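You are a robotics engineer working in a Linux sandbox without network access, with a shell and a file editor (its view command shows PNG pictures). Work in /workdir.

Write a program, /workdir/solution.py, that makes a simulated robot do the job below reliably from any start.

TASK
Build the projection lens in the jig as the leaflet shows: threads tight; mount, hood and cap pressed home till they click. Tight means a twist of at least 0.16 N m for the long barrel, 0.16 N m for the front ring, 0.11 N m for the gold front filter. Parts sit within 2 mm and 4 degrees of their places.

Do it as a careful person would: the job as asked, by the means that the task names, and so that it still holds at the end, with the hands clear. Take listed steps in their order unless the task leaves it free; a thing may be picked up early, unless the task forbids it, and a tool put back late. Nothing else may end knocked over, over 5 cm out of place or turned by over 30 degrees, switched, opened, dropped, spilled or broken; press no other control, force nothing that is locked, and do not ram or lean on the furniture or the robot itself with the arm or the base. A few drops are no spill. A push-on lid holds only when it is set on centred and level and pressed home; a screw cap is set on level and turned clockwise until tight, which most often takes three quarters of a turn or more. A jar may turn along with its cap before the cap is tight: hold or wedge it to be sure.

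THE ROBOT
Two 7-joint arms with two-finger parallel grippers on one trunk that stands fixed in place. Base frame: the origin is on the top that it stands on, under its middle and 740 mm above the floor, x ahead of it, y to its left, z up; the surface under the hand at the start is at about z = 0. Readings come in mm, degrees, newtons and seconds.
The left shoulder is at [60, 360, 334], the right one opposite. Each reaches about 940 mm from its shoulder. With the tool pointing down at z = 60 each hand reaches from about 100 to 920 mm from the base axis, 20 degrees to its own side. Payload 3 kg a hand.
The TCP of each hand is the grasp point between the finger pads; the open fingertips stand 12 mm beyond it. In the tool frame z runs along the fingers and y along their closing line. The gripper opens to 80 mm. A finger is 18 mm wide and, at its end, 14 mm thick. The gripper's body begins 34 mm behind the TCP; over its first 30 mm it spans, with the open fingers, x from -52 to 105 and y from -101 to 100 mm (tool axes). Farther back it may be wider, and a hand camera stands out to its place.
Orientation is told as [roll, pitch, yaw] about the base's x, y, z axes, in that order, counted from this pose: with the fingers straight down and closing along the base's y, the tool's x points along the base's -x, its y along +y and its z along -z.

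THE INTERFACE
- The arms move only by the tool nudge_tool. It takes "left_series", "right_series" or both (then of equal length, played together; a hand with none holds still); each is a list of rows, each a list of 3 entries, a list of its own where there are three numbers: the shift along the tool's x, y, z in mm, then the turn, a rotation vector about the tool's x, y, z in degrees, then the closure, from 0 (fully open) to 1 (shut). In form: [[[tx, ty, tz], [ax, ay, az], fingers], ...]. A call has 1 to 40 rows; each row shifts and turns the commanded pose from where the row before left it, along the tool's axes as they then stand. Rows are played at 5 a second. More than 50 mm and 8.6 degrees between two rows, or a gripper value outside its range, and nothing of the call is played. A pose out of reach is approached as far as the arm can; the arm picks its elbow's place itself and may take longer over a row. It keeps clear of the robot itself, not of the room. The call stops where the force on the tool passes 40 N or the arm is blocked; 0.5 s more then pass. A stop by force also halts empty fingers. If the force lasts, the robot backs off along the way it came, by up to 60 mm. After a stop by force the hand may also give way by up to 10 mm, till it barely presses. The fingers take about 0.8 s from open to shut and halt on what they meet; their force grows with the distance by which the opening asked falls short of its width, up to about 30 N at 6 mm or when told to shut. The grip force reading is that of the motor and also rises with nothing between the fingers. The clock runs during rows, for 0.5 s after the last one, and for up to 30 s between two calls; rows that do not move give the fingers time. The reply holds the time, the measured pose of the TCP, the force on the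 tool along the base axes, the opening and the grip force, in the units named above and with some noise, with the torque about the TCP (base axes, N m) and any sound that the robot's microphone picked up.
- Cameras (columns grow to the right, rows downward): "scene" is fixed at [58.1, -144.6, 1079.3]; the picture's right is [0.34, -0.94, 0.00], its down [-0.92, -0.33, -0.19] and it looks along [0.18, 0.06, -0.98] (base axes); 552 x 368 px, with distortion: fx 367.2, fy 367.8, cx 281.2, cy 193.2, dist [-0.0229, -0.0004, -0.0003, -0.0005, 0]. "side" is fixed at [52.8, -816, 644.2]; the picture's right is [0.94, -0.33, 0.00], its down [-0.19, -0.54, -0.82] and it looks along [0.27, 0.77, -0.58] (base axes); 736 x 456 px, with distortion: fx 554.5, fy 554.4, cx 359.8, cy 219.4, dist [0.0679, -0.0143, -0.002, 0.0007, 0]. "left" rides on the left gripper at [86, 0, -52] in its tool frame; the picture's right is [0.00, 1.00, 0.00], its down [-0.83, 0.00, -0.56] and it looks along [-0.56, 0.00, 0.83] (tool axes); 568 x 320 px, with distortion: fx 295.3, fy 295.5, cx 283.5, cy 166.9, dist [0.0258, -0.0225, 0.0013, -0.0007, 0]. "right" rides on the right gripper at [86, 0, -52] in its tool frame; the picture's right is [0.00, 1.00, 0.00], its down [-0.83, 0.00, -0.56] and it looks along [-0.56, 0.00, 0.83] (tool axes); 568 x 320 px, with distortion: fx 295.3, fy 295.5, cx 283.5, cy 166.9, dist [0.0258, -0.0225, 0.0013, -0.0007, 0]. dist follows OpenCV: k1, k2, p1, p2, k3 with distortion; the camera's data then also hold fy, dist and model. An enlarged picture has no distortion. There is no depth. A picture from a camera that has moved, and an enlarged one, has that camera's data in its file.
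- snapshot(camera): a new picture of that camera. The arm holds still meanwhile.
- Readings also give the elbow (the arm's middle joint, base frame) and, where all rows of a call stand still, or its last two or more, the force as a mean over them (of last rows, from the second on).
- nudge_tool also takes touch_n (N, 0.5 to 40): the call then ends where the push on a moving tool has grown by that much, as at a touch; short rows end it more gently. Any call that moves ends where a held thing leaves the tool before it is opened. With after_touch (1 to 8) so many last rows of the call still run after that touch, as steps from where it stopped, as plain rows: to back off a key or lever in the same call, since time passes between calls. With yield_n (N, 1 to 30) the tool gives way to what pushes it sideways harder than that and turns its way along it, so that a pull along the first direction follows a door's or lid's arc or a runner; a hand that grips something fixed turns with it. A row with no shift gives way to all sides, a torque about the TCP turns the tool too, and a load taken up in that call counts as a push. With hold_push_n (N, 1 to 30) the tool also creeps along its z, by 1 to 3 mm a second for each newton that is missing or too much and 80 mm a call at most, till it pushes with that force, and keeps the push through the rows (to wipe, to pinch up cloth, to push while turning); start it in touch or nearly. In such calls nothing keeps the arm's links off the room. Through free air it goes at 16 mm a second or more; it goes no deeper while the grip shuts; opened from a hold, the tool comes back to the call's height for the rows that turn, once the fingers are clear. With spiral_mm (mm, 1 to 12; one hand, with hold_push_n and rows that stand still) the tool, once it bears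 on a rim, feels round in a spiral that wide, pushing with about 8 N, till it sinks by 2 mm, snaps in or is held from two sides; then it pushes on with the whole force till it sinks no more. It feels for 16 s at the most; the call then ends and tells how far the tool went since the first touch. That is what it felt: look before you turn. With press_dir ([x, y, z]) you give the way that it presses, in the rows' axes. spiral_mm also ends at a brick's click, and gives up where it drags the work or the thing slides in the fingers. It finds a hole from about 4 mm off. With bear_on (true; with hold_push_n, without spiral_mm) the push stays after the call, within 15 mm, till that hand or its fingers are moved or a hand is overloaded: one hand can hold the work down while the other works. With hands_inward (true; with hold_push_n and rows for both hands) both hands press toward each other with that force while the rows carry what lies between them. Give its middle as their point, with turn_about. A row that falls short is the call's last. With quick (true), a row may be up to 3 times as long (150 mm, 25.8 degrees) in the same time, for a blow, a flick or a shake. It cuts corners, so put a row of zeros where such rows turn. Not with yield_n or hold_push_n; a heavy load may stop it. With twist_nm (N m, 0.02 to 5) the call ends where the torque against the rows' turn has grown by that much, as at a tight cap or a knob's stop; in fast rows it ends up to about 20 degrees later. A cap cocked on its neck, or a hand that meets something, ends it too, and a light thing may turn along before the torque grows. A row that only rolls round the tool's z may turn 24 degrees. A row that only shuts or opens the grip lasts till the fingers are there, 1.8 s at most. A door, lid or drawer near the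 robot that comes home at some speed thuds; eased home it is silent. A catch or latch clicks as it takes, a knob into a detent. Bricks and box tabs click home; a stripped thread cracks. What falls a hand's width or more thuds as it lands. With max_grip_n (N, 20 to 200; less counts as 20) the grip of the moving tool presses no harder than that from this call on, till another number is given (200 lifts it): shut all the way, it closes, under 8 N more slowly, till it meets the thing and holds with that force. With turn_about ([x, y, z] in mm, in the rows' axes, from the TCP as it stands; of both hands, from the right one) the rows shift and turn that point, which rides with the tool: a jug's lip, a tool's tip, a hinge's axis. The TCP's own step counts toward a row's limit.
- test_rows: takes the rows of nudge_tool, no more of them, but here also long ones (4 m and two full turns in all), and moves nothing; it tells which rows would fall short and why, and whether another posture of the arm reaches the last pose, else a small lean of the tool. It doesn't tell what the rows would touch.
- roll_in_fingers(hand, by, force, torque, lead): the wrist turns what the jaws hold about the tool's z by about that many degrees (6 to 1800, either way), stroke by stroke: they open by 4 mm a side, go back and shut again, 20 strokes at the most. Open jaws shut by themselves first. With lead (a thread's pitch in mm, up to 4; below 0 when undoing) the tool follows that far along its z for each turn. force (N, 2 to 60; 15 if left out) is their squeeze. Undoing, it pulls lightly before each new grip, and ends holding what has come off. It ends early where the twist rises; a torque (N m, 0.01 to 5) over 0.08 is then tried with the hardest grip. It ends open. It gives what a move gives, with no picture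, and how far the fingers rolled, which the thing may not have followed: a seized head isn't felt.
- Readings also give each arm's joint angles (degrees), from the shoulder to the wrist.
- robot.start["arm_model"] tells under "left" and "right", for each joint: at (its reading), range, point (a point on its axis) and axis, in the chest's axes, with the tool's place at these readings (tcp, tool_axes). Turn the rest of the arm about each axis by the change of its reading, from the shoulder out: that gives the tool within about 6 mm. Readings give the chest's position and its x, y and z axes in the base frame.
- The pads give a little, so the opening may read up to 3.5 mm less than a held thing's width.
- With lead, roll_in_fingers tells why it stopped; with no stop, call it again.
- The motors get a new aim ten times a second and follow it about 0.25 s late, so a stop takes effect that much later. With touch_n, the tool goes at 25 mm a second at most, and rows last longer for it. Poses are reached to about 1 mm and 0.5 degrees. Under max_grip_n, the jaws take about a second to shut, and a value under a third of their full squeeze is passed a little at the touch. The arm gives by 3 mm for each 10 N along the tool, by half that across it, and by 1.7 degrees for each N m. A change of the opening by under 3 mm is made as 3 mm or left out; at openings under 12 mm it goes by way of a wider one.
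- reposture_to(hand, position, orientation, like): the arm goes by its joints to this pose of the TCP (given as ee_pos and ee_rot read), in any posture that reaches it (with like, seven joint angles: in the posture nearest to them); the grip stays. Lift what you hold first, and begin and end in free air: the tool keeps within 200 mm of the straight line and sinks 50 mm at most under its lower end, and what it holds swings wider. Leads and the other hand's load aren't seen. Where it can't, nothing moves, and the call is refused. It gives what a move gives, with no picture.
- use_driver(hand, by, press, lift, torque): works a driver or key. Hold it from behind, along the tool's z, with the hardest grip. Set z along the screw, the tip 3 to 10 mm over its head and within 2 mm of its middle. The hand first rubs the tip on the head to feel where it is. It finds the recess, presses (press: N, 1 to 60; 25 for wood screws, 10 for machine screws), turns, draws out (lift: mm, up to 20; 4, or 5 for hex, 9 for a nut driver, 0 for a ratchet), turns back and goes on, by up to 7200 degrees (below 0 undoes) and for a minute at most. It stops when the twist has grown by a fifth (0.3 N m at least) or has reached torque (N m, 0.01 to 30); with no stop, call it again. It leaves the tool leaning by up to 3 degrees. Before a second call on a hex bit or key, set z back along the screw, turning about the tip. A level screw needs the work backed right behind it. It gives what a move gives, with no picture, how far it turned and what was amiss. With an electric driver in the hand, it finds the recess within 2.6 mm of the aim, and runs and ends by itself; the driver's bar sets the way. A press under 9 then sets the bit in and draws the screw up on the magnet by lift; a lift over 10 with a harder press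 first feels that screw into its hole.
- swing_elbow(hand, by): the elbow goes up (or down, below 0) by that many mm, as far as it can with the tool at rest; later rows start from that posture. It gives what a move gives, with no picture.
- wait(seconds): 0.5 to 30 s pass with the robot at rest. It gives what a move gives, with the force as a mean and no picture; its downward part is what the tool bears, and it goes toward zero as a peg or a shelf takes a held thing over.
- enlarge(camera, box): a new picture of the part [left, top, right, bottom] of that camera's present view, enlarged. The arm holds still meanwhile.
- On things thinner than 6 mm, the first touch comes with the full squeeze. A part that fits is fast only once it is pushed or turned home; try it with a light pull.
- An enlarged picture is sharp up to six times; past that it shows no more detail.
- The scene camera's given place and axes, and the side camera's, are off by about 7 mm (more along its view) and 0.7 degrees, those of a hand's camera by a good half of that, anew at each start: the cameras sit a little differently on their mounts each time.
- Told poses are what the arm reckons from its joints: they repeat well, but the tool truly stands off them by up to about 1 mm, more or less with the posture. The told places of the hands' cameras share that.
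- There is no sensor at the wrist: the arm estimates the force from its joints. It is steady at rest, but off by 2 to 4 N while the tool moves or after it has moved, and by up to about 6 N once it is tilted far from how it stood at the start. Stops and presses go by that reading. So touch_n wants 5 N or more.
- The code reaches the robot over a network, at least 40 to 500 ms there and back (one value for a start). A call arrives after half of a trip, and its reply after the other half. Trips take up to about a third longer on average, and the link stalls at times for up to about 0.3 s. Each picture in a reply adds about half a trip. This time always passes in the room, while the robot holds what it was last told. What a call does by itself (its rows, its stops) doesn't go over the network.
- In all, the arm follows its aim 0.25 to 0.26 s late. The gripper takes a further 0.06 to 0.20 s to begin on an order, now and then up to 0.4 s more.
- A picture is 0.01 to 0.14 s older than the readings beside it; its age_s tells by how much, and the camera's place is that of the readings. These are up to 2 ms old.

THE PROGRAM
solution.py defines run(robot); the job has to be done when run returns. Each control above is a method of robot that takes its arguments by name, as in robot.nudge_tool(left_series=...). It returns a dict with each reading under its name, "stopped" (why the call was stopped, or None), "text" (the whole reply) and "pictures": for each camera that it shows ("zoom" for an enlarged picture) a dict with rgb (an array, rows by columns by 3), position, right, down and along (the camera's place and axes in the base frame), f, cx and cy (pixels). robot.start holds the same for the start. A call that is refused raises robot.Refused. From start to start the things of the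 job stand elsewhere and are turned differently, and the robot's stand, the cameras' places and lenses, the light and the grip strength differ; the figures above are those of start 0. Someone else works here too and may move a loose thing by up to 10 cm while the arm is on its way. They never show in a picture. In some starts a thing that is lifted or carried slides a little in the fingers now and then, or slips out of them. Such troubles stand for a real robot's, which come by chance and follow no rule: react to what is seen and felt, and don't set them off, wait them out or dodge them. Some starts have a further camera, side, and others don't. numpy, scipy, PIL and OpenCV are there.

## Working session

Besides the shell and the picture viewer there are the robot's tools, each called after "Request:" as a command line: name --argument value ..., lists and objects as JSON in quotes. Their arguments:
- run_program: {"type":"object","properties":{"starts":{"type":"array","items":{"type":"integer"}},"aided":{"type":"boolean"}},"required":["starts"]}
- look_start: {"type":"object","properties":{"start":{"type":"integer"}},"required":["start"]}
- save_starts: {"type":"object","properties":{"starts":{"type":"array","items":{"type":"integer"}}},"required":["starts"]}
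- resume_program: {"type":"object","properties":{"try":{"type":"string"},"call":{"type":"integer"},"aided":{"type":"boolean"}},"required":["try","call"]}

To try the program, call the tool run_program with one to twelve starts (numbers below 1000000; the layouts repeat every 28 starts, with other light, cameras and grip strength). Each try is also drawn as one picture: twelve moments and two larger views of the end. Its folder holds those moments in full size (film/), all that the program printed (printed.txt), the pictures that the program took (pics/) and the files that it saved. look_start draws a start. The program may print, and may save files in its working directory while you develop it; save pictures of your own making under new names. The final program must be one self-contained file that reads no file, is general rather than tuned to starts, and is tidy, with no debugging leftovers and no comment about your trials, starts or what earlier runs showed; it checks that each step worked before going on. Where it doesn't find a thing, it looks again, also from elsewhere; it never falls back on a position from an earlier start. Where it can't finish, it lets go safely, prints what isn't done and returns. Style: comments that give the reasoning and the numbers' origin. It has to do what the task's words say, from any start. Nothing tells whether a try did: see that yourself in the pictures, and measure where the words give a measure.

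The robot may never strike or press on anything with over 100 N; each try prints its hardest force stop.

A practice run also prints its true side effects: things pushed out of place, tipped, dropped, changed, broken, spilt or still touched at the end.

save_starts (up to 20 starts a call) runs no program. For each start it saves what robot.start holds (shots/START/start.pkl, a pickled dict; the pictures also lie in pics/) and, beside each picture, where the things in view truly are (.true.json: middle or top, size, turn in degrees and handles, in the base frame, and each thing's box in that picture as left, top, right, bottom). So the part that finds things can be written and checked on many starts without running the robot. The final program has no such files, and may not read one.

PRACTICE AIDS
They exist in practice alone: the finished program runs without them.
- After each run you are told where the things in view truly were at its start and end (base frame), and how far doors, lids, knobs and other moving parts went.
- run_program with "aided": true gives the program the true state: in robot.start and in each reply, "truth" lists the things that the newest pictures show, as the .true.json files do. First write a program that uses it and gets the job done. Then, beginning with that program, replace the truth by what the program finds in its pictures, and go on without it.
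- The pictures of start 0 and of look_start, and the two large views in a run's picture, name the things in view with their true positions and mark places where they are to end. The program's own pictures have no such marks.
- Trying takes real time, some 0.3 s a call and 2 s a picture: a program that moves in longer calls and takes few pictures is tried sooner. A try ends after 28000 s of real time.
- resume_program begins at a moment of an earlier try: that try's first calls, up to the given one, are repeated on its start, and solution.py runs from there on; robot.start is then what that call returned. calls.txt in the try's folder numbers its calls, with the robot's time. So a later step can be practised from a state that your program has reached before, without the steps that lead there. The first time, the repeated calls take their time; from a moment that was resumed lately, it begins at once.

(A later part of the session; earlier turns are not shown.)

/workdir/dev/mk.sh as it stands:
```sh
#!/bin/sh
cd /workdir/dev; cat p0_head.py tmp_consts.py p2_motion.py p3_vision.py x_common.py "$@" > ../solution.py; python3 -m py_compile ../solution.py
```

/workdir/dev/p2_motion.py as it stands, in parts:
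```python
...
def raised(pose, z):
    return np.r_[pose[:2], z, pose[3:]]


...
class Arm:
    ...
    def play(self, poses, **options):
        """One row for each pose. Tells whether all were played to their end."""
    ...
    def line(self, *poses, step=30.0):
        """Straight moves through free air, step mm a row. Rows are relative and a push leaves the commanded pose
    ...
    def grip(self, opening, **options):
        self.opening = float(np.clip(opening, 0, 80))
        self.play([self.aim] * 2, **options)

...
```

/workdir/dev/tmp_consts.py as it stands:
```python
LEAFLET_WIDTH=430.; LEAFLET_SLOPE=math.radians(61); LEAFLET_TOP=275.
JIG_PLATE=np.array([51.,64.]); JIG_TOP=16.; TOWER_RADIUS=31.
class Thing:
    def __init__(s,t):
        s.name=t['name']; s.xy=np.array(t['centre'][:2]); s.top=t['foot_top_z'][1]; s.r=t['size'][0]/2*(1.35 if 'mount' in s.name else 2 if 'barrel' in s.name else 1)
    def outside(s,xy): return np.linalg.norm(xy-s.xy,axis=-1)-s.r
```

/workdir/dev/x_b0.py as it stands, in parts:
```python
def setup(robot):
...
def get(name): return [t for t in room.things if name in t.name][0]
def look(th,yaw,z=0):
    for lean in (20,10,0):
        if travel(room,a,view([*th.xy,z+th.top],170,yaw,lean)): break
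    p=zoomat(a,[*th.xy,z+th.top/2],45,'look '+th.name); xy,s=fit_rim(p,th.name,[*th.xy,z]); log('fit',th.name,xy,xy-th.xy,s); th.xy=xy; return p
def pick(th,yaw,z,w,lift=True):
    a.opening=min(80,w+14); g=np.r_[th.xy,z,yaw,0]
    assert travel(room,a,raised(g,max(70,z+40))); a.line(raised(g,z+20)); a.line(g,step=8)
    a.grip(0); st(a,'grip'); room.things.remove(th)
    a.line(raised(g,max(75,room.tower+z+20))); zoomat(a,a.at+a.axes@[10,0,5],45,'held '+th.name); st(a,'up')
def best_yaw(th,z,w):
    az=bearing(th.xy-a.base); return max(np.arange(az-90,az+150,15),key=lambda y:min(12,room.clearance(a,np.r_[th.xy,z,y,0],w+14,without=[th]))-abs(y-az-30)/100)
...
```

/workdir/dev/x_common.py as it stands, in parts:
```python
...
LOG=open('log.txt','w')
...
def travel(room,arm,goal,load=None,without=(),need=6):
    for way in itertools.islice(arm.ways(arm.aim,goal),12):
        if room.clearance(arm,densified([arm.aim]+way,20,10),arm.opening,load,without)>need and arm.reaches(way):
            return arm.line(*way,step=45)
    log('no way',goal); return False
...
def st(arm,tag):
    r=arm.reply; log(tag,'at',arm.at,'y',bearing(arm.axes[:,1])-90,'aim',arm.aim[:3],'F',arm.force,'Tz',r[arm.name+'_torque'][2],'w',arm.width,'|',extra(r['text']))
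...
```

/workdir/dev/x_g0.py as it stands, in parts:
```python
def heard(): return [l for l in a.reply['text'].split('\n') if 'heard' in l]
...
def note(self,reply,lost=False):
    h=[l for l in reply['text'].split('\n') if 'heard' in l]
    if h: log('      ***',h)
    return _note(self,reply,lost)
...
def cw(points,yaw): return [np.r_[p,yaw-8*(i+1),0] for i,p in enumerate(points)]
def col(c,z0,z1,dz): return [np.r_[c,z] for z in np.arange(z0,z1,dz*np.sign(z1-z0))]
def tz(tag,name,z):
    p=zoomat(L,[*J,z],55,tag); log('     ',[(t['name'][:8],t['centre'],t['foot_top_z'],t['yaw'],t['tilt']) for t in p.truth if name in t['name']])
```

```bash
cd /workdir; cat dev/p3_vision.py dev/x_common.py dev/x_b0.py dev/x_g0.py dev/x_h.py
```

```text
# --------------------------------------------------------------------------- pictures

class Picture:
    """An enlarged picture (these have no distortion) and the camera that took it."""

    def __init__(self, data, lens):
        self.rgb = data["rgb"].astype(np.float32)
        self.size = np.array(self.rgb.shape[1::-1])
        self.f, self.centre = data["f"], np.array([data["cx"], data["cy"]])
        self.told_place = np.array(data["position"], float)
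        self.told_axes = Rotation.from_matrix(np.array([data["right"], data["down"], data["along"]], float).T).as_matrix()
        self.slopes = {}
        self.correct(lens)

    def correct(self, lens):
        """lens: the camera's shift (mm) and turn (degrees) from its told place, in its own axes."""
        self.place = self.told_place + self.told_axes @ lens[:3]
        self.axes = self.told_axes @ Rotation.from_rotvec(lens[3:], degrees=True).as_matrix()

    def pixel(self, points):
        q = (np.asarray(points, float) - self.place) @ self.axes
        return self.centre + self.f * q[..., :2] / np.maximum(q[..., 2:], 1.0)

    def on_plane(self, pixels, z):
        flat = (np.asarray(pixels, float) - self.centre) / self.f
        ray = np.concatenate([flat, np.ones(flat.shape[:-1] + (1,))], -1) @ self.axes.T
        return self.place + ray * (z - self.place[2]) / np.minimum(ray[..., 2:], -1e-3)

    def scale(self, point):
        """Pixels per mm at that point."""
        return self.f / max(1.0, (np.asarray(point) - self.place) @ self.axes[:, 2])

    def shows(self, pixels, margin=2):
        return ((pixels > margin) & (pixels < self.size - 1 - margin)).all(-1)

    def sample(self, pixels, image=None):
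        image = self.rgb if image is None else image
        flat = pixels.reshape(-1, 2).astype(np.float32)
        rows = np.resize(flat, (math.ceil(len(flat) / 1024), 1024, 2))
        values = cv2.remap(image, rows, None, cv2.INTER_LINEAR, borderMode=cv2.BORDER_REPLICATE)
        return values.reshape(-1, 3)[:len(flat)].reshape(pixels.shape[:-1] + (3,))

    def slope(self, points, tangents, blur):
        """Change of each colour across the edges through these points; zero outside the picture. It is taken
        on a log scale, so that shade and colour cast matter little, and times the blur, so that a step reads
        alike at any blur."""
        if blur not in self.slopes:
            smooth = cv2.GaussianBlur(np.log(self.rgb + 25), (0, 0), blur)
            self.slopes[blur] = [cv2.Sobel(smooth, cv2.CV_32F, *order) * (blur / 8) for order in ((1, 0), (0, 1))]
        pixels = self.pixel(points)
        along = self.pixel(points + 0.1 * tangents) - pixels
        along /= np.linalg.norm(along, axis=-1, keepdims=True) + 1e-9
        across, down = (self.sample(pixels, image) for image in self.slopes[blur])
        return (across * along[..., 1:] - down * along[..., :1]) * self.shows(pixels)[..., None]

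    def edge(self, points, tangents, blur):
        """From 0 toward 1: how clearly an edge runs there. It levels off, so that no glint outweighs a faint rim."""
        strength = np.linalg.norm(self.slope(points, tangents, blur), axis=-1)
        return strength / (strength + 0.04)


def climb(score, start, steps, span=1):
    """The best parameters near start, on a lattice of these steps. score takes many sets of them at once."""
    moves = np.array(sorted(itertools.product(range(-span, span + 1), repeat=len(start)), key=np.linalg.norm)) * steps
    for _ in range(8):
        scores = score(start + moves)
        if scores.argmax() == 0:
            break
        start = start + moves[scores.argmax()]
    return start, scores.max()


def circle(radius, z, count=72):
    """Points and tangents of a circle around the z axis."""
    angle = np.arange(count) * 2 * math.pi / count
    out = np.stack([np.cos(angle), np.sin(angle), 0 * angle], 1)
    return radius * out + [0, 0, z], np.cross([0, 0, 1.0], out)


def square(half_x, half_y, z, part=0.8, count=14):
    """Points and tangents of the middle part of a rectangle's four sides, and their outward normals."""
    out = np.repeat([[1.0, 0, 0], [0, 1, 0], [-1, 0, 0], [0, -1, 0]], count, 0)
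    tangents = np.cross([0, 0, 1.0], out)
    along = np.tile(np.linspace(-part, part, count), 4)[:, None]
    return (out + along * tangents) * [half_x, half_y, 0] + [0, 0, z], tangents, out


def about_z(degrees):
    return Rotation.from_euler("z", np.asarray(degrees, float)[..., None], degrees=True).as_matrix()

import pickle
LOG=open('log.txt','w')
def log(*a):
    print(*[np.round(x,2).tolist() if isinstance(x,np.ndarray) else round(x,2) if isinstance(x,float) else x for x in a],file=LOG,flush=True)
def travel(room,arm,goal,load=None,without=(),need=6):
    for way in itertools.islice(arm.ways(arm.aim,goal),12):
        if room.clearance(arm,densified([arm.aim]+way,20,10),arm.opening,load,without)>need and arm.reaches(way):
            return arm.line(*way,step=45)
    log('no way',goal); return False
def view(target,dist,yaw,lean):
    R=tool_axes([0,0,0,yaw,lean]); a=math.radians(CAMERA_TILT-6)
    return np.r_[np.array(target)-R@(CAMERA_AT+dist*np.array([-math.sin(a),0,math.cos(a)])),yaw,lean]
SHOTS=[]
def zoomat(arm,c,half,tag=None):
    q=arm.axes.T@(np.array(c,float)-arm.at)-CAMERA_AT; a=math.radians(CAMERA_TILT)
    z=q@[-math.sin(a),0,math.cos(a)]; u=283.5+295.3*q[1]/z; v=166.9+295.3*(q@[-math.cos(a),0,-math.sin(a)])/z
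    hh=min(159,max(27,half*295.3/z)); w=hh*568/320
    u=np.clip(u,w,568-w); v=np.clip(v,hh,320-hh)
    d=arm.robot.enlarge(camera=arm.name,box=[int(u-w),int(v-hh),int(u+w),int(v+hh)])
    p=Picture(d['pictures']['zoom'],arm.lens); p.truth=d.get('truth')
    if tag: SHOTS.append(dict(tag=tag,arm=arm.name,data=d['pictures']['zoom'],lens=arm.lens,at=arm.at,axes=arm.axes,truth=p.truth)); pickle.dump(SHOTS,open('shots.pkl','wb'))
    return p
RIM={'cell':[(19.9,15.8),(19.3,16.5),(17.6,16.5),(16.8,15.6),(13.8,11.6)],'spacer':[(19.9,13.8),(19.3,14.5),(17.6,14.5),(16.8,13.6)],'stop':[(19.9,13.8),(19.3,14.5),(16.8,13.6),(6.9,9.3)],
 'aperture ring':[(23.8,15.2),(26.8,15.7)],'orange':[(23.7,10.8),(26.8,11.2)],'focus':[(27.5,43.3),(23.8,42.7)],'mount':[(19.9,19.3),(17.6,20),(16.8,19.2),(12.5,15)],
 'front ring':[(26.8,20.8),(23.1,20.5),(17.8,16.3)],'filter':[(20.9,13),(25.7,13)],'hood':[(29.3,27.7),(26.2,27.4)],'cap':[(28.7,14.1),(22.7,14.6)],'barrel':[(23.3,94.5),(18,94.5)]}
def rim_of(name): return [v for k,v in RIM.items() if k in name][0]
def fit_rim(p,name,xyz,free_z=False):
    P,T=map(np.vstack,zip(*[circle(r,z) for r,z in rim_of(name)])); x=np.array(xyz,float)[:3 if free_z else 2]
    for blur,st,span in((3,1.,3),(2,.5,1),(1,.25,1),(1,.08,1)):
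        x,s=climb(lambda X:p.edge(P+(X if free_z else np.c_[X,np.full(len(X),xyz[2])])[:,None],T,blur).mean(1),x,st,span)
    return x,s
def fit_yaw(p,xyz,yaw):
    P,T,_=square(27,27,5); x=np.array([yaw],float)
    for blur,st,span in((3,1.,4),(1,.3,2),(1,.1,1)):
        x,s=climb(lambda X:p.edge(P@about_z(X[:,0]).transpose(0,2,1)+xyz,T@about_z(X[:,0]).transpose(0,2,1),blur).mean(1),x,st,span)
    return x[0]
def st(arm,tag):
    r=arm.reply; log(tag,'at',arm.at,'y',bearing(arm.axes[:,1])-90,'aim',arm.aim[:3],'F',arm.force,'Tz',r[arm.name+'_torque'][2],'w',arm.width,'|',extra(r['text']))
def extra(t):
    keys=('time_s','left_','right_','chest','right joints','left joints','stops so')
    return ' / '.join(l for l in t.split('\n') if l.strip() and not l.startswith(keys)).replace('the force on the tool changed by as much as was asked; the commanded pose now lies on the row\'s line, as far along as the tool got','TOUCH')[:330]
def setup(robot):
    global L,R,a,room,J,T
    import copy
    if 'arm_model' not in robot.start:
        robot.start['arm_model']={h:{'point':[[60,360*s,0]]} for h,s in(('left',1),('right',-1))}
    L,R=Arm(robot,'left'),Arm(robot,'right'); room=Room(); room.wall=775; room.leaflet=np.array([572,-115,0.]); room.jig=np.array([388,-119,0.])
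    R.lens=np.array([1.6,-3.12,-8.,-.31,.24,-.3]); J=np.array([388.3,-119.4]); a=R
    T=[dict(name=n,centre=[x,y,0],size=[d,d,h],foot_top_z=[0,h]) for n,x,y,d,h in (('gold lens cell',229,-87,40,16.5),('spacer ring',562,160,40,14.5),('red lens cell',430,59,40,16.5),('aperture stop',375,-4,40,14.5),('green lens cell',523,35,40,16.5),('spacer ring',349,310,40,14.5),('blue lens cell',191,-150,40,16.5),('aperture ring',520,-321,55,16),('orange trim ring',269,-203,55,11),('ribbed focus ring',503,-149,56,44),('square lens mount',314,176,54,20),('long barrel',550,-536,54,54),('front ring',451,-503,55,21),('gold front filter',285,-371,52,14),('lens hood',432,-339,59,28),('white lens cap',328,-467,58,15))]
    room.things=[Thing(t) for t in T]
def get(name): return [t for t in room.things if name in t.name][0]
def look(th,yaw,z=0):
    for lean in (20,10,0):
        if travel(room,a,view([*th.xy,z+th.top],170,yaw,lean)): break
    p=zoomat(a,[*th.xy,z+th.top/2],45,'look '+th.name); xy,s=fit_rim(p,th.name,[*th.xy,z]); log('fit',th.name,xy,xy-th.xy,s); th.xy=xy; return p
def pick(th,yaw,z,w,lift=True):
    a.opening=min(80,w+14); g=np.r_[th.xy,z,yaw,0]
    assert travel(room,a,raised(g,max(70,z+40))); a.line(raised(g,z+20)); a.line(g,step=8)
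    a.grip(0); st(a,'grip'); room.things.remove(th)
    a.line(raised(g,max(75,room.tower+z+20))); zoomat(a,a.at+a.axes@[10,0,5],45,'held '+th.name); st(a,'up')
def best_yaw(th,z,w):
    az=bearing(th.xy-a.base); return max(np.arange(az-90,az+150,15),key=lambda y:min(12,room.clearance(a,np.r_[th.xy,z,y,0],w+14,without=[th]))-abs(y-az-30)/100)
def side_look(tag,dz=-8):
    c=a.at+[0,0,dz]; g=view(c,170,-120,-60); hi=shifted(g,[-50,100,100]); L.line(hi); L.line(g); zoomat(L,c,45,tag); L.line(hi); L.line(np.array([400,350,350,-60,-20.]))
def heard(): return [l for l in a.reply['text'].split('\n') if 'heard' in l]
def s2(tag): log(tag,a.at-np.r_[J,0],'F',a.force,'T',a.reply['right_torque'])
_note=Arm.note
def note(self,reply,lost=False):
    h=[l for l in reply['text'].split('\n') if 'heard' in l]
    if h: log('      ***',h)
    return _note(self,reply,lost)
Arm.note=note
def tr(arm,tag):
    p=zoomat(arm,[*J,20],30,tag); log('     ',[(t['name'][:8],t['centre'],t['foot_top_z'],t['yaw'],t['tilt']) for t in p.truth if any(n in t['name'] for n in ('mount','barrel'))])
def wig(points,yaw=80): return [np.r_[p,yaw+8*(abs((i+7)%24-12)-6),0] for i,p in enumerate(points)]
def cw(points,yaw): return [np.r_[p,yaw-8*(i+1),0] for i,p in enumerate(points)]
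def col(c,z0,z1,dz): return [np.r_[c,z] for z in np.arange(z0,z1,dz*np.sign(z1-z0))]
def tz(tag,name,z):
    p=zoomat(L,[*J,z],55,tag); log('     ',[(t['name'][:8],t['centre'],t['foot_top_z'],t['yaw'],t['tilt']) for t in p.truth if name in t['name']])
def roll(name,z,torque,n=8):
    for i in range(n):
        r=a.note(a.robot.roll_in_fingers(hand='right',by=180,force=6,torque=torque,lead=1.),lost=True); a.opening=a.width; st(a,'roll'); tz('rolled '+name,name,z)
        if r['stopped'] and 'come off' not in r['stopped']: break
def run(robot):
    setup(robot); a.opening=62
    for n in ('mount','gold lens','spacer','red lens','stop','green','spacer','blue','barrel','aperture ring','orange','focus','front ring'): room.things.remove(get(n))
    room.tower=123; K=J+[.5,.2]
    roll('front ring',110,.22); a.opening=70; a.line(raised(a.aim,160)); a.aim[3]=wrap(a.aim[3])
    for name,z,w in (('filter',15,52),):
        th=get(name); yaw=best_yaw(th,z,w); look(th,yaw); pick(th,yaw,z,w)
        g=np.r_[K,122+z+4,200,0]; assert travel(room,a,raised(g,g[2]+20)); a.line(g); tz('hover '+name,name,125)
        ok=a.play(cw(col(K,g[2]-1,g[2]-22,1.),200),touch_n=5); st(a,'down '+name); tz('low '+name,name,120)
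        a.grip(w+8); roll(name,120,.17); a.opening=70; a.line(raised(a.aim,170)); a.aim[3]=wrap(a.aim[3])
```

```bash
cd /workdir; cat runs/030_start33/log.txt | cut -c1-260 | tail -40; tail -50 runs/030_start33/calls.txt | cut -c1-140; cat runs/031_start33/log.txt | cut -c1-300 | head; head -5 runs/031_start33/calls.txt | cut -c1-200; ls runs/031_start33
```

```text
      *** ['heard: snap']
      *** ['heard: snap']
relief [1.4, 0.6, 94.5] F [0.9, 3.7, 4.0] T [-0.02, -0.02, 0.07]
open [-0.3, -0.5, 91.6] F [2.2, 0.7, -0.3] T [0.0, 0.26, 0.2]
no way [551.83, -298.84, 105.98, 34.85, 20.0]
fit aperture ring [518.75, -320.42] [-1.25, 0.58] 0.89
grip at [518.7, -320.5, 13.9] y 34.6 aim [518.67, -320.48, 13.73] F [0.9, 0.4, -1.3] Tz 0.1 w 53.2 | 
up at [518.6, -320.3, 147.1] y 34.7 aim [518.7, -320.38, 147.03] F [1.3, 1.2, -0.5] Tz -0.18 w 53.2 | 
      *** ['heard: pop']
down aperture ring at [388.9, -119.8, 121.1] y 60.2 aim [388.9, -119.8, 121.1] F [0.8, 1.6, -0.3] Tz 0.07 w 53.2 | heard: pop / stopped in row 11 (right hand): TOUCH
      [('aperture', [390.0, -120.0, 115.0], [107.0, 123.0], 26.0, 0)]
      [('aperture', [390.0, -120.0, 35.0], [27.0, 43.0], 26.0, 0)]
no way [284.22, -167.33, 100.98, 66.9, 20.0]
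fit orange trim ring [267.17, -202.83] [-1.83, 0.17] 0.86
grip at [267.2, -202.9, 12.9] y 66.6 aim [267.11, -202.82, 13.33] F [1.3, 2.0, 0.4] Tz 0.18 w 53.2 | 
up at [268.7, -202.8, 146.5] y 67.0 aim [268.7, -202.8, 146.5] F [0.6, 1.6, 0.4] Tz 0.1 w 53.2 | 
down orange at [388.4, -119.2, 81.4] y 40.1 aim [388.8, -119.2, 82.0] F [1.0, 1.4, -0.7] Tz 0.1 w 53.2 | 
      [('orange t', [390.0, -120.0, 75.0], [69.0, 80.0], -176.0, 0)]
      [('orange t', [390.0, -120.0, 49.0], [43.0, 54.0], -176.0, 0)]
fit ribbed focus ring [502.17, -147.0] [-0.83, 2.0] 0.8
grip at [502.2, -147.1, 40.0] y 25.5 aim [502.18, -147.0, 39.93] F [2.0, 1.1, 1.7] Tz 0.2 w 55.3 | 
up at [501.5, -147.4, 173.5] y 25.5 aim [501.95, -147.13, 173.17] F [0.4, 0.8, 1.3] Tz -0.02 w 55.3 | 
down focus at [389.6, -119.2, 94.3] y -258.1 aim [389.6, -119.2, 94.3] F [-0.3, 1.9, 0.9] Tz -0.11 w 55.2 | stopped in row 40 (right hand): TOUCH
      [('ribbed f', [390.0, -119.0, 76.0], [54.0, 98.0], -14.0, 0)]
      [('ribbed f', [390.0, -119.0, 76.0], [54.0, 98.0], -15.0, 0)]
fit front ring [450.83, -501.92] [-0.17, 1.08] 0.75
grip at [451.4, -501.7, 17.0] y 9.8 aim [450.99, -501.88, 16.87] F [-0.8, 0.1, 1.4] Tz 0.02 w 53.8 | 
up at [450.3, -501.3, 149.6] y 9.8 aim [450.65, -501.71, 149.87] F [1.8, 0.9, 0.6] Tz 0.07 w 53.8 | 
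down front ring at [389.2, -119.2, 118.7] y 77.3 aim [389.2, -119.2, 118.7] F [2.1, 1.8, 0.2] Tz 0.09 w 53.8 | stopped in row 17 (right hand): TOUCH
      [('front ri', [390.0, -120.0, 112.0], [102.0, 123.0], -24.0, 0)]
      [('front ri', [390.0, -120.0, 112.0], [102.0, 123.0], -24.0, 0)]
385 615.8 s test_rows
386 618.5 s nudge_tool
387 619.7 s nudge_tool
388 621.0 s nudge_tool
389 622.8 s nudge_tool
390 625.9 s nudge_tool
391 626.1 s enlarge
392 626.4 s test_rows
393 628.8 s nudge_tool
394 629.7 s nudge_tool
395 636.6 s nudge_tool
396 636.8 s enlarge
397 638.2 s nudge_tool
398 638.4 s enlarge
399 639.5 s nudge_tool
400 639.8 s test_rows
401 641.6 s nudge_tool
402 641.8 s enlarge
403 642.1 s test_rows
404 644.0 s nudge_tool
405 644.9 s nudge_tool
406 646.2 s nudge_tool
407 647.8 s nudge_tool
408 649.5 s nudge_tool
409 649.7 s enlarge
410 650.0 s test_rows
411 652.6 s nudge_tool
412 653.5 s nudge_tool
413 662.3 s nudge_tool
414 662.5 s enlarge
415 663.7 s nudge_tool
416 663.9 s enlarge
417 665.2 s nudge_tool
418 665.3 s test_rows
419 669.8 s nudge_tool
420 670.0 s enlarge
421 670.2 s test_rows
422 671.9 s nudge_tool
423 673.0 s nudge_tool
424 674.3 s nudge_tool
425 675.9 s nudge_tool
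426 677.8 s nudge_tool
427 678.0 s enlarge
428 678.2 s test_rows
429 685.0 s nudge_tool
430 685.9 s nudge_tool
431 690.0 s nudge_tool
432 690.2 s enlarge
433 691.9 s nudge_tool
434 692.0 s enlarge
      *** ['heard: pop']
roll at [389.8, -119.1, 120.4] y 45.0 aim [389.8, -119.1, 120.4] F [-0.4, 1.5, 1.2] Tz 0.13 w 2.3 | heard: pop / stopped: the force on the tool changed by as much as was asked; the commanded pose is now the measured one / fingers rolled: 0.0 / strokes: 0
      [('front ri', [467.0, -501.0, 10.0], [0.0, 21.0], -93.0, 0)]
fit gold front filter [282.67, -370.58] [-2.33, 0.42] 0.52
no way [282.67, -370.58, 70.0, 27.2, 0.0]
1 4.8 s nudge_tool
2 6.7 s nudge_tool
3 7.0 s test_rows
4 13.1 s nudge_tool
5 13.3 s enlarge
calls.txt
film
film.png
log.txt
pics
printed.txt
shots.pkl
solution.py
```

```bash
cd /workdir; grep -h -o "heard:[^/']*" runs/0*/log.txt | sort | uniq -c; for r in 027 028 029; do echo == $r; cut -c1-170 runs/${r}_start33/log.txt | head -48; done; cat dev/x_g.py | head -50
```

```text
     12 heard: pop
      5 heard: pop 
     13 heard: snap
      3 heard: snap 
== 027
pulled [0.1, 0.3, 99.3] F [-0.4, 2.2, -3.4] T [-0.12, 0.07, 0.03]
      [('square l', [390.0, -120.0, 24.0], [13.0, 34.0], 0.0, 1), ('long bar', [389.0, -120.0, 68.0], [21.0, 116.0], -56.0, 1)]
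      [('square l', [389.0, -121.0, 31.0], [21.0, 42.0], 0.0, 1), ('long bar', [388.0, -121.0, 76.0], [28.0, 124.0], -56.0, 1)]
felt [0.9, -0.1, 97.2] F [0.3, 1.9, -2.7] T [-0.07, 0.11, 0.07]
push 5 [0.9, 0.2, 97.1] F [0.1, 3.4, 2.2] T [-0.06, 0.15, 0.09]
push 10 [1.1, 0.4, 96.9] F [0.1, 1.1, 7.9] T [-0.13, 0.07, 0.06]
push 15 [1.2, 0.2, 96.8] F [-2.5, 2.8, 9.9] T [-0.15, -0.03, 0.0]
      *** ['heard: snap']
push 20 [1.3, 0.8, 95.5] F [-1.0, 3.5, 16.6] T [-0.12, 0.15, -0.13]
push 25 [1.4, 0.9, 95.5] F [-2.8, 2.1, 23.0] T [-0.15, 0.21, -0.13]
      *** ['heard: pop']
pulled [0.8, -0.2, 100.1] F [0.6, 0.8, -4.1] T [0.12, 0.25, 0.0]
      [('square l', [390.0, -121.0, 25.0], [15.0, 35.0], 0.0, 0), ('long bar', [390.0, -121.0, 69.0], [22.0, 117.0], -57.0, 0)]
== 028
      *** ['heard: snap']
      *** ['heard: pop']
      *** ['heard: snap']
reseated [1.0, 0.6, 95.6] F [-0.6, -1.0, 19.2] T [-0.21, 0.34, 0.08]
      *** ['heard: pop']
regripped [1.0, -0.4, 96.1] F [0.7, 1.9, -0.6] T [0.02, -0.04, -0.03]
== x 0
  1 [1.3, -0.4, 96.1] F [-2.0, 1.8, 0.5] T [0.03, -0.1, 0.01]
  2 [1.7, -0.3, 96.1] F [-3.1, 1.3, 1.5] T [-0.05, -0.07, 0.01]
  3 [2.2, -0.1, 96.2] F [-6.0, 0.5, 3.7] T [-0.06, 0.1, 0.0]
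  4 [2.4, -0.2, 96.2] F [-7.7, 2.4, 3.8] T [0.08, 0.1, -0.11]
  5 [2.9, -0.2, 96.3] F [-9.4, 4.3, 5.6] T [-0.2, 0.36, -0.22]
  6 [3.9, 0.1, 96.7] F [-11.4, 2.4, 7.1] T [0.01, 0.77, -0.07]
  7 [4.4, 0.2, 96.7] F [-11.9, 1.3, 9.1] T [0.09, 0.9, 0.08]
reseated [1.1, 0.3, 94.5] F [-2.6, 0.0, 18.0] T [-0.15, 0.21, 0.07]
regripped [0.8, 0.2, 96.1] F [1.3, 1.2, 0.8] T [-0.02, 0.19, 0.13]
== x 15
  1 [1.5, 1.0, 95.9] F [-6.0, -1.1, 17.5] T [-0.16, 0.24, -0.04]
  2 [1.6, 1.0, 95.9] F [-8.2, 0.9, 18.1] T [-0.18, 0.27, -0.07]
  3 [1.9, 1.0, 96.0] F [-10.3, -0.3, 19.3] T [-0.12, 0.41, -0.12]
  4 [2.3, 0.9, 96.1] F [-11.8, -0.5, 20.6] T [-0.18, 0.51, -0.22]
  5 [3.0, 0.8, 96.4] F [-14.2, -1.4, 22.7] T [-0.11, 0.52, -0.13]
  6 [5.1, 1.0, 96.1] F [-8.9, -1.0, 19.8] T [0.02, 0.54, -0.1]
  7 [5.6, 1.0, 96.1] F [-11.8, -1.2, 20.9] T [-0.07, 0.59, -0.08]
reseated [1.2, 0.6, 94.9] F [-2.3, -2.9, 17.7] T [-0.01, 0.26, -0.02]
regripped [0.6, 0.2, 96.0] F [0.4, 2.5, 1.7] T [-0.11, -0.07, 0.01]
== y 0
  1 [0.5, 0.7, 96.1] F [1.3, -0.2, 1.1] T [-0.1, -0.03, 0.1]
  2 [0.3, 1.0, 96.1] F [1.2, -2.1, -0.5] T [-0.18, -0.12, 0.01]
  3 [0.6, 1.8, 96.2] F [-0.1, -2.5, 1.5] T [-0.26, -0.05, 0.06]
  4 [0.7, 3.4, 97.0] F [0.5, -3.3, 3.6] T [-0.37, -0.23, 0.06]
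  5 [0.7, 3.9, 97.0] F [0.1, -2.7, 4.7] T [-0.42, -0.23, 0.1]
  6 [0.8, 5.5, 97.1] F [0.4, -3.3, 4.1] T [-0.18, 0.04, 0.06]
  7 [0.9, 6.0, 97.2] F [-0.4, -4.1, 3.6] T [-0.15, -0.03, 0.07]
      *** ['heard: snap']
reseated [1.2, 0.6, 94.4] F [-2.2, -2.7, 18.7] T [-0.09, 0.19, 0.18]
      *** ['heard: pop']
regripped [0.8, 0.2, 96.4] F [0.8, 1.3, 0.1] T [0.07, 0.23, -0.13]
== twist 0
  1 [1.0, 0.1, 96.4] F [3.9, 0.1, 0.1] T [0.15, 0.36, 0.1]
  2 [0.7, 0.3, 96.6] F [3.4, 0.1, -0.9] T [0.18, 0.05, 0.28]
  3 [1.2, 0.3, 96.5] F [1.6, 0.6, 2.3] T [-0.11, 0.15, 0.26]
  4 [0.9, 0.3, 96.5] F [3.7, 0.9, -0.1] T [-0.1, 0.13, 0.68]
  5 [0.9, 0.7, 96.5] F [0.5, -0.1, 4.5] T [0.09, 0.17, 0.69]
  6 [1.1, 0.9, 96.5] F [1.6, 0.2, 5.6] T [0.05, 0.18, 0.8]
  7 [0.9, 1.0, 96.5] F [3.8, 0.1, 1.7] T [0.09, 0.17, 0.84]
reseated [1.2, 0.3, 95.4] F [-2.3, -2.6, 18.6] T [0.01, 0.23, -0.07]
regripped [0.7, 0.2, 96.0] F [0.2, 2.5, -0.3] T [-0.01, 0.12, 0.04]
== 029
      *** ['heard: snap']
      *** ['heard: snap']
push [1.3, 0.6, 95.5] F [0.5, 4.6, 10.4] T [-0.08, 0.07, -0.12]
== x 15
  1 [1.2, 0.6, 95.5] F [2.5, 4.7, 12.1] T [-0.1, 0.05, -0.11]
      *** ['heard: pop']
  2 [0.7, 0.7, 95.5] F [4.3, 4.4, 10.9] T [-0.08, 0.07, -0.17]
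 felt [0.5, 0.3, 98.5] F [0.7, 1.3, -3.3] T [0.03, 0.07, 0.09]
      *** ['heard: snap']
reseated [1.2, 0.9, 95.3] F [-4.5, 1.5, 18.4] T [0.09, 0.02, 0.08]
push [1.1, 0.8, 95.3] F [-0.6, 3.4, 10.3] T [0.12, 0.15, 0.04]
== y 15
  1 [1.3, 1.0, 95.3] F [-3.2, 0.4, 11.4] T [0.07, 0.09, 0.09]
      *** ['heard: pop']
  2 [1.3, 1.3, 95.2] F [-3.0, -1.6, 11.1] T [0.01, 0.05, 0.08]
 felt [0.5, 0.1, 96.9] F [0.7, 1.9, -2.8] T [0.02, -0.15, -0.04]
reseated [1.2, 0.8, 95.2] F [-2.1, 1.8, 18.5] T [0.07, 0.18, -0.07]
 felt [0.7, 0.0, 96.7] F [1.1, 0.8, -0.3] T [0.11, 0.09, 0.02]
      *** ['heard: snap']
reseated [1.1, 0.8, 95.2] F [-3.9, 1.7, 17.9] T [-0.19, 0.12, -0.09]
push [1.0, 0.7, 95.3] F [-2.1, 3.2, 11.6] T [-0.14, 0.06, -0.08]
== twist 15
      *** ['heard: pop']
  1 [0.9, 0.7, 95.2] F [-1.3, 4.7, 8.7] T [-0.31, 0.3, 0.14]
 felt [0.7, 0.6, 96.5] F [3.1, 1.0, -2.8] T [0.11, 0.03, -0.11]
reseated [1.2, 1.1, 95.0] F [-3.1, 1.7, 16.4] T [-0.16, 0.34, -0.03]
 felt [0.6, 0.6, 96.6] F [0.1, 2.4, -0.9] T [-0.08, 0.04, 0.21]
reseated [1.1, 0.9, 95.0] F [-2.9, 1.3, 18.5] T [-0.16, 0.25, -0.05]
 felt [0.7, 0.6, 96.4] F [1.5, -0.5, -2.5] T [0.29, 0.11, -0.21]
reseated [1.3, 1.0, 95.2] F [-4.0, 2.0, 16.5] T [-0.33, 0.07, -0.07]
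 felt [0.5, 0.5, 96.6] F [0.9, 2.5, -2.7] T [-0.08, 0.02, -0.02]
reseated [1.3, 1.1, 95.1] F [-3.2, 2.1, 18.7] T [-0.22, 0.19, 0.09]
push [0.9, 0.5, 96.6] F [0.9, 2.5, -4.6] T [-0.17, 0.05, -0.04]
== x 3
  1 [0.4, 0.4, 96.5] F [3.9, 2.4, -1.5] T [0.08, 0.06, 0.06]
  2 [-0.1, 0.1, 96.5] F [6.2, 2.7, -1.8] T [0.09, -0.14, 0.02]
  3 [-0.5, 0.0, 96.7] F [7.5, 3.5, -3.4] T [0.06, -0.33, -0.03]
  4 [-1.2, -0.2, 96.8] F [10.0, 3.5, -4.2] T [0.07, -0.42, -0.03]
  5 [-2.6, 0.0, 97.4] F [12.1, 3.5, -4.0] T [-0.22, -0.72, -0.07]
  6 [-3.0, 0.0, 97.6] F [13.2, 2.5, -2.3] T [-0.14, -0.93, -0.04]
 felt [0.2, 0.7, 96.8] F [1.2, 0.9, -1.9] T [0.08, 0.05, 0.13]
      *** ['heard: snap']
reseated [1.2, 1.0, 94.8] F [-2.8, 0.4, 17.5] T [-0.25, 0.16, -0.02]
      *** ['heard: pop']
push [0.4, 0.4, 95.1] F [2.8, 2.1, -2.5] T [0.15, 0.04, 0.0]
== up 3
  1 [0.5, 0.5, 96.0] F [1.8, 2.9, -2.0] T [-0.15, 0.11, -0.12]
  2 [0.6, 0.5, 97.0] F [1.7, 2.8, -3.3] T [-0.04, 0.12, -0.08]
def heard(): return [l for l in a.reply['text'].split('\n') if 'heard' in l]
def s2(tag): log(tag,a.at-np.r_[J,0],'F',a.force,'T',a.reply['right_torque'])
_note=Arm.note
def note(self,reply,lost=False):
    h=[l for l in reply['text'].split('\n') if 'heard' in l]
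    if h: log('      ***',h)
    return _note(self,reply,lost)
Arm.note=note
def tr(arm,tag):
    p=zoomat(arm,[*J,20],30,tag); log('     ',[(t['name'][:8],t['centre'],t['foot_top_z'],t['yaw'],t['tilt']) for t in p.truth if any(n in t['name'] for n in ('mount','barrel'))])
def run(robot):
    setup(robot); a.opening=0
    def reseat():
        for i in range(4):
            a.line(raised(a.aim,106)); a.line(np.r_[J,108,90,0]); a.line(np.r_[J,103,90,0]); a.feel(np.r_[J,92,90,0]); s=heard(); s2(' felt')
            if not s: a.push(22,8); s=heard()
            s2('reseated')
            if s: return
    for name,d,f in (('x',[-1,0,0,0],15),('y',[0,1,0,0],15),('twist',[0,0,0,-1.],15),('x',[-1,0,0,0],3),('up',[0,0,1,0],3)):
        a.push(f,6); s2('push')
        g=a.aim.copy(); log('==',name,f)
        for k in range(1,7):
            a.play([shifted(g,np.array(d)*k*1.1)]*3); s2('  %d'%k)
            if heard(): break
        a.play([g]*2); reseat()
```

```bash
cd /workdir; cat > dev/x_i.py <<'EOF'
def run(robot):
    setup(robot); a.opening=0
    K=J+[.5,.2]
    for rep in range(4):
      for h in (3,7,13,20,30):
        out=[]
        a.line(np.r_[a.aim[:2],95.3+h,90,0],step=10); out+=heard(); a.line(np.r_[K,95.3+h,90,0]); out+=heard(); z0=a.at[2]
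        if h>7: a.line(np.r_[K,102,90,0]); out+=heard()
        a.play([np.r_[K,z,90,0] for z in np.arange(min(101,95+h),93.4,-1)]+[np.r_[K,93.5,90,0]]*2); out+=heard(); z1=a.at[2]; f1=a.force[2]
        a.play([np.r_[K,z,90,0] for z in np.arange(93,87.4,-1)]+[np.r_[K,87.5,90,0]]*2); out+=heard()
        LOG.write('h %d z0 %.1f z1 %.1f f1 %.1f end %s F %s %s\n'%(h,z0,z1,f1,np.round(a.at-np.r_[J,0],1),a.force,out)); LOG.flush()
EOF
sed -i 's/    if h: log(.      \*\*\*.,h)/    if h and not globals().get("QUIET"): log("      ***",h)/' dev/x_g0.py; echo "QUIET=1" >> dev/x_i.py; dev/mk.sh x_b0.py x_g0.py x_i.py
```

```text
(no output)
```

Request:
resume_program --try "029_start33" --call 359 --aided true

```text
start 33: the program ran to its end; ended at 738 s after 92 calls; force stops 0; side effects: pl barrel is still touched; picture: runs/032_start33/film.png
truly, at the start (base frame, mm): gold lens cell middle [229.0, -87.0, 8.0], turned -90.0 degrees; spacer ring middle [562.0, 160.0, 7.0], turned 148.0 degrees; red lens cell middle [430.0, 59.0, 8.0], turned 163.0 degrees; aperture stop middle [375.0, -4.0, 7.0], turned 90.0 degrees; green lens cell middle [523.0, 35.0, 8.0], turned 75.0 degrees; spacer ring middle [349.0, 310.0, 7.0], turned -61.0 degrees; blue lens cell middle [191.0, -150.0, 8.0], turned -160.0 degrees; aperture ring middle [520.0, -321.0, 8.0], turned 0.0 degrees; orange trim ring middle [269.0, -203.0, 6.0], turned -150.0 degrees; ribbed focus ring middle [503.0, -149.0, 22.0], turned -88.0 degrees; square lens mount middle [314.0, 176.0, 10.0], turned -9.0 degrees; long barrel middle [550.0, -536.0, 25.0], turned -131.0 degrees; front ring middle [451.0, -503.0, 10.0], turned -92.0 degrees; gold front filter middle [285.0, -371.0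, 7.0], turned -166.0 degrees; lens hood middle [432.0, -339.0, 14.0], turned 39.0 degrees; white lens cap middle [328.0, -467.0, 8.0], turned -133.0 degrees
truly, at the end (base frame, mm): blue lens cell middle [390.0, -121.0, 99.0], turned -170.0 degrees; aperture ring middle [520.0, -321.0, 8.0], turned 0.0 degrees; orange trim ring middle [269.0, -203.0, 6.0], turned -150.0 degrees; ribbed focus ring middle [503.0, -149.0, 22.0], turned -88.0 degrees; square lens mount middle [390.0, -120.0, 20.0], turned 0.0 degrees; long barrel middle [390.0, -120.0, 65.0], turned -56.0 degrees; front ring middle [451.0, -503.0, 10.0], turned -92.0 degrees; gold front filter middle [285.0, -371.0, 7.0], turned -166.0 degrees; lens hood middle [432.0, -339.0, 14.0], turned 39.0 degrees; white lens cap middle [328.0, -467.0, 8.0], turned -133.0 degrees; lens leaflet middle [667.0, -108.0, 133.0], turned -90.0 degrees
```

```bash
cd /workdir; cat runs/032*/log.txt
```

```text
h 3 z0 94.9 z1 95.8 f1 2.2 end [ 1.1  0.9 94.1] F [ 1.3  2.2 16.5] ['heard: pop', 'heard: snap']
h 7 z0 102.6 z1 95.5 f1 2.6 end [ 1.3  1.  94.1] F [-3.2  0.8 16.3] ['heard: pop', 'heard: snap']
h 13 z0 107.9 z1 95.4 f1 -0.1 end [ 1.1  1.  94. ] F [-2.9  0.3 16.6] ['heard: pop', 'heard: snap']
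h 20 z0 115.2 z1 95.2 f1 -0.7 end [ 1.   0.7 94.1] F [-0.3  1.7 15.4] ['heard: pop', 'heard: snap']
h 30 z0 125.7 z1 95.3 f1 2.6 end [ 1.3  0.9 94.1] F [-2.8  1.7 16.6] ['heard: pop', 'heard: snap']
h 3 z0 98.9 z1 95.3 f1 4.2 end [ 1.4  1.  94.1] F [-1.5  2.5 14.5] ['heard: pop', 'heard: snap']
h 7 z0 102.3 z1 95.4 f1 2.1 end [ 1.5  0.8 93.7] F [-4.3 -1.3 13.7] ['heard: pop']
h 13 z0 107.6 z1 95.1 f1 0.6 end [ 1.4  1.  94.2] F [-1.2  0.7 14.8] ['heard: snap']
h 20 z0 115.4 z1 95.2 f1 0.6 end [ 1.1  0.9 93.9] F [-2.4  2.7 16.5] ['heard: pop', 'heard: snap']
h 30 z0 125.5 z1 95.1 f1 -0.2 end [ 1.1  0.8 94. ] F [-2.3  3.  15.8] ['heard: pop', 'heard: snap']
h 3 z0 98.1 z1 95.3 f1 -2.5 end [ 1.1  0.8 94.1] F [-1.8  1.  13.5] ['heard: pop', 'heard: snap']
h 7 z0 102.7 z1 95.0 f1 -0.7 end [ 1.1  1.  94.2] F [-2.3  3.5 14.1] ['heard: pop', 'heard: snap']
h 13 z0 108.5 z1 95.1 f1 -0.9 end [ 1.   1.1 93.9] F [-4.  -2.  15.1] ['heard: pop']
h 20 z0 116.2 z1 95.0 f1 -0.8 end [ 0.9  1.3 93.7] F [-1.  -1.9 16.3] ['heard: snap']
h 30 z0 125.3 z1 95.1 f1 3.1 end [ 1.1  0.9 93.9] F [-0.8  1.  16.4] ['heard: pop', 'heard: snap']
h 3 z0 98.2 z1 95.0 f1 -0.5 end [ 1.3  0.9 93.9] F [-0.9  1.9 15.4] ['heard: pop', 'heard: snap']
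h 7 z0 102.1 z1 95.2 f1 -1.3 end [ 1.1  1.2 93.8] F [-0.2  1.4 14.5] ['heard: pop', 'heard: snap']
h 13 z0 108.4 z1 95.3 f1 -0.1 end [ 1.   1.1 94. ] F [-2.5  3.4 16.7] ['heard: pop', 'heard: snap']
h 20 z0 115.7 z1 95.0 f1 0.4 end [ 1.3  1.  93.9] F [-4.   1.3 17.2] ['heard: pop']
h 30 z0 125.6 z1 95.1 f1 -1.5 end [ 1.1  1.1 94. ] F [-3.3 -0.6 18.7] ['heard: snap']
```

```bash
cd /workdir
cat > dev/x_h.py <<'EOF'
def roll(name,z,torque,n=8,by=180):
    for i in range(n):
        r=a.note(a.robot.roll_in_fingers(hand='right',by=by,force=4,torque=torque,lead=1.),lost=True); a.opening=a.width; st(a,'roll'); tz('rolled '+name,name,z)
        if r['stopped']: break
def run(robot):
    setup(robot); a.opening=70
    for n in ('mount','gold lens','spacer','red lens','stop','green','spacer','blue','barrel','aperture ring','orange','focus'): room.things.remove(get(n))
    room.tower=113; K=J+[.5,.2]
    for name,z,w,top,tq in (('front ring',17,55,102,.2),('filter',15,52,116,.15)):
        th=get(name); yaw=best_yaw(th,z,w); look(th,yaw); pick(th,yaw,z,w); assert a.width>w-4
        g=np.r_[K,top+z+14,200,0]; assert travel(room,a,raised(g,g[2]+20)); a.line(g); tz('hover '+name,name,125)
        ok=a.play(cw(col(K,g[2]-1,g[2]-24,1.),200),touch_n=5); st(a,'down '+name); tz('low '+name,name,120)
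        a.grip(w+8); roll(name,120,tq); a.opening=70; a.grip(70); a.line(raised(a.aim,170)); room.tower=135
EOF
dev/mk.sh x_b0.py x_g0.py x_h.py
```

```text
(no output)
```

Request:
resume_program --try "030_start33" --call 417 --aided true

```text
start 33: the program crashed; ended at 820 s after 64 calls; force stops 0; side effects: none; picture: runs/033_start33/film.png
truly, at the start (base frame, mm): gold lens cell middle [229.0, -87.0, 8.0], turned -90.0 degrees; spacer ring middle [562.0, 160.0, 7.0], turned 148.0 degrees; red lens cell middle [430.0, 59.0, 8.0], turned 163.0 degrees; aperture stop middle [375.0, -4.0, 7.0], turned 90.0 degrees; green lens cell middle [523.0, 35.0, 8.0], turned 75.0 degrees; spacer ring middle [349.0, 310.0, 7.0], turned -61.0 degrees; blue lens cell middle [191.0, -150.0, 8.0], turned -160.0 degrees; aperture ring middle [520.0, -321.0, 8.0], turned 0.0 degrees; orange trim ring middle [269.0, -203.0, 6.0], turned -150.0 degrees; ribbed focus ring middle [503.0, -149.0, 22.0], turned -88.0 degrees; square lens mount middle [314.0, 176.0, 10.0], turned -9.0 degrees; long barrel middle [550.0, -536.0, 25.0], turned -131.0 degrees; front ring middle [451.0, -503.0, 10.0], turned -92.0 degrees; gold front filter middle [285.0, -371.0, 7.0], turned -166.0 degrees; lens hood middle [432.0, -339.0, 14.0], turned 39.0 degrees; white lens cap middle [328.0, -467.0, 8.0], turned -133.0 degrees
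truly, at the end (base frame, mm): blue lens cell middle [390.0, -120.0, 99.0], turned -168.0 degrees; aperture ring middle [390.0, -120.0, 35.0], turned 29.0 degrees; orange trim ring middle [390.0, -120.0, 49.0], turned -170.0 degrees; ribbed focus ring middle [389.0, -120.0, 76.0], turned -7.0 degrees; square lens mount middle [390.0, -120.0, 20.0], turned 1.0 degrees; long barrel middle [390.0, -120.0, 65.0], turned -54.0 degrees; front ring middle [390.0, -120.0, 109.0], turned 60.0 degrees; gold front filter middle [285.0, -371.0, 7.0], turned -166.0 degrees; lens hood middle [432.0, -339.0, 14.0], turned 39.0 degrees; white lens cap middle [328.0, -467.0, 8.0], turned -133.0 degrees; lens leaflet middle [667.0, -108.0, 133.0], turned -90.0 degrees
Traceback (most recent call last):
  File "solution.py", line 437, in run
    th=get(name); yaw=best_yaw(th,z,w); look(th,yaw); pick(th,yaw,z,w); assert a.width>w-4
                                                      ~~~~^^^^^^^^^^^^
  File "solution.py", line 406, in pick
    assert travel(room,a,raised(g,max(70,z+40))); a.line(raised(g,z+20)); a.line(g,step=8)
           ~~~~~~^^^^^^^^^^^^^^^^^^^^^^^^^^^^^^^
AssertionError
```

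```bash
cd /workdir; cut -c1-330 runs/033*/log.txt; tail -3 runs/033*/printed.txt
```

```text
fit front ring [450.92, -501.83] [-0.08, 1.17] 0.74
grip at [450.1, -502.1, 17.2] y 10.1 aim [450.65, -501.69, 17.17] F [0.1, 1.8, 0.6] Tz -0.01 w 53.8 | 
up at [449.6, -501.6, 150.1] y 10.1 aim [450.48, -501.75, 150.03] F [-1.0, 1.8, 0.5] Tz -0.04 w 53.8 | 
      [('front ri', [387.0, -121.0, 126.0], [115.0, 137.0], 98.0, 0)]
down front ring at [389.9, -119.4, 127.4] y -207.5 aim [389.9, -119.4, 127.4] F [0.1, 2.2, 1.6] Tz -0.07 w 53.8 | stopped in row 8 (right hand): TOUCH
      [('front ri', [389.0, -119.0, 120.0], [110.0, 131.0], 50.0, 1)]
roll at [389.5, -119.2, 126.9] y -207.5 aim [389.5, -119.2, 126.9] F [0.9, 2.8, 0.6] Tz 0.08 w 68.6 | fingers rolled: 180.0 / strokes: 3
      [('front ri', [390.0, -120.0, 112.0], [101.0, 122.0], -130.0, 0)]
roll at [389.7, -117.9, 125.6] y -27.5 aim [389.7, -117.9, 125.6] F [-0.7, 1.8, 0.0] Tz -0.09 w 68.6 | fingers rolled: 180.0 / strokes: 2
      [('front ri', [390.0, -120.0, 111.0], [101.0, 122.0], 50.0, 0)]
roll at [389.5, -118.8, 125.3] y -87.51 aim [389.5, -118.8, 125.3] F [-1.8, 0.8, -0.4] Tz 0.19 w 68.3 | fingers rolled: 180.0 / strokes: 2
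      [('front ri', [390.0, -120.0, 111.0], [100.0, 121.0], -129.0, 0)]
roll at [389.8, -118.7, 125.4] y -87.71 aim [389.8, -118.7, 125.4] F [0.7, -0.4, 0.9] Tz 0.01 w 69.2 | fingers rolled: 180.0 / strokes: 3
      [('front ri', [390.0, -120.0, 110.0], [100.0, 121.0], 51.0, 0)]
roll at [389.7, -118.8, 125.8] y -87.71 aim [389.7, -118.8, 125.8] F [-0.1, 2.1, 0.7] Tz -0.11 w 68.9 | fingers rolled: 180.0 / strokes: 3
      [('front ri', [390.0, -120.0, 110.0], [99.0, 120.0], -129.0, 0)]
roll at [389.9, -119.1, 125.5] y -81.61 aim [389.9, -119.1, 125.5] F [-0.7, 2.6, -0.4] Tz -0.02 w 68.8 | fingers rolled: 143.0 / strokes: 4 / stopped: the twist at the wrist rose to the torque asked for
      [('front ri', [390.0, -120.0, 109.0], [99.0, 120.0], 60.0, 0)]
no way [319.49, -353.27, 103.98, 27.2, 20.0]
no way [305.07, -360.68, 109.35, 27.2, 10.0]
no way [290.04, -368.41, 111.82, 27.2, 0.0]
fit gold front filter [284.17, -387.08] [-0.83, -16.08] 0.22
no way [284.17, -387.08, 70.0, 27.2, 0.0]
    assert travel(room,a,raised(g,max(70,z+40))); a.line(raised(g,z+20)); a.line(g,step=8)
           ~~~~~~^^^^^^^^^^^^^^^^^^^^^^^^^^^^^^^
AssertionError
```

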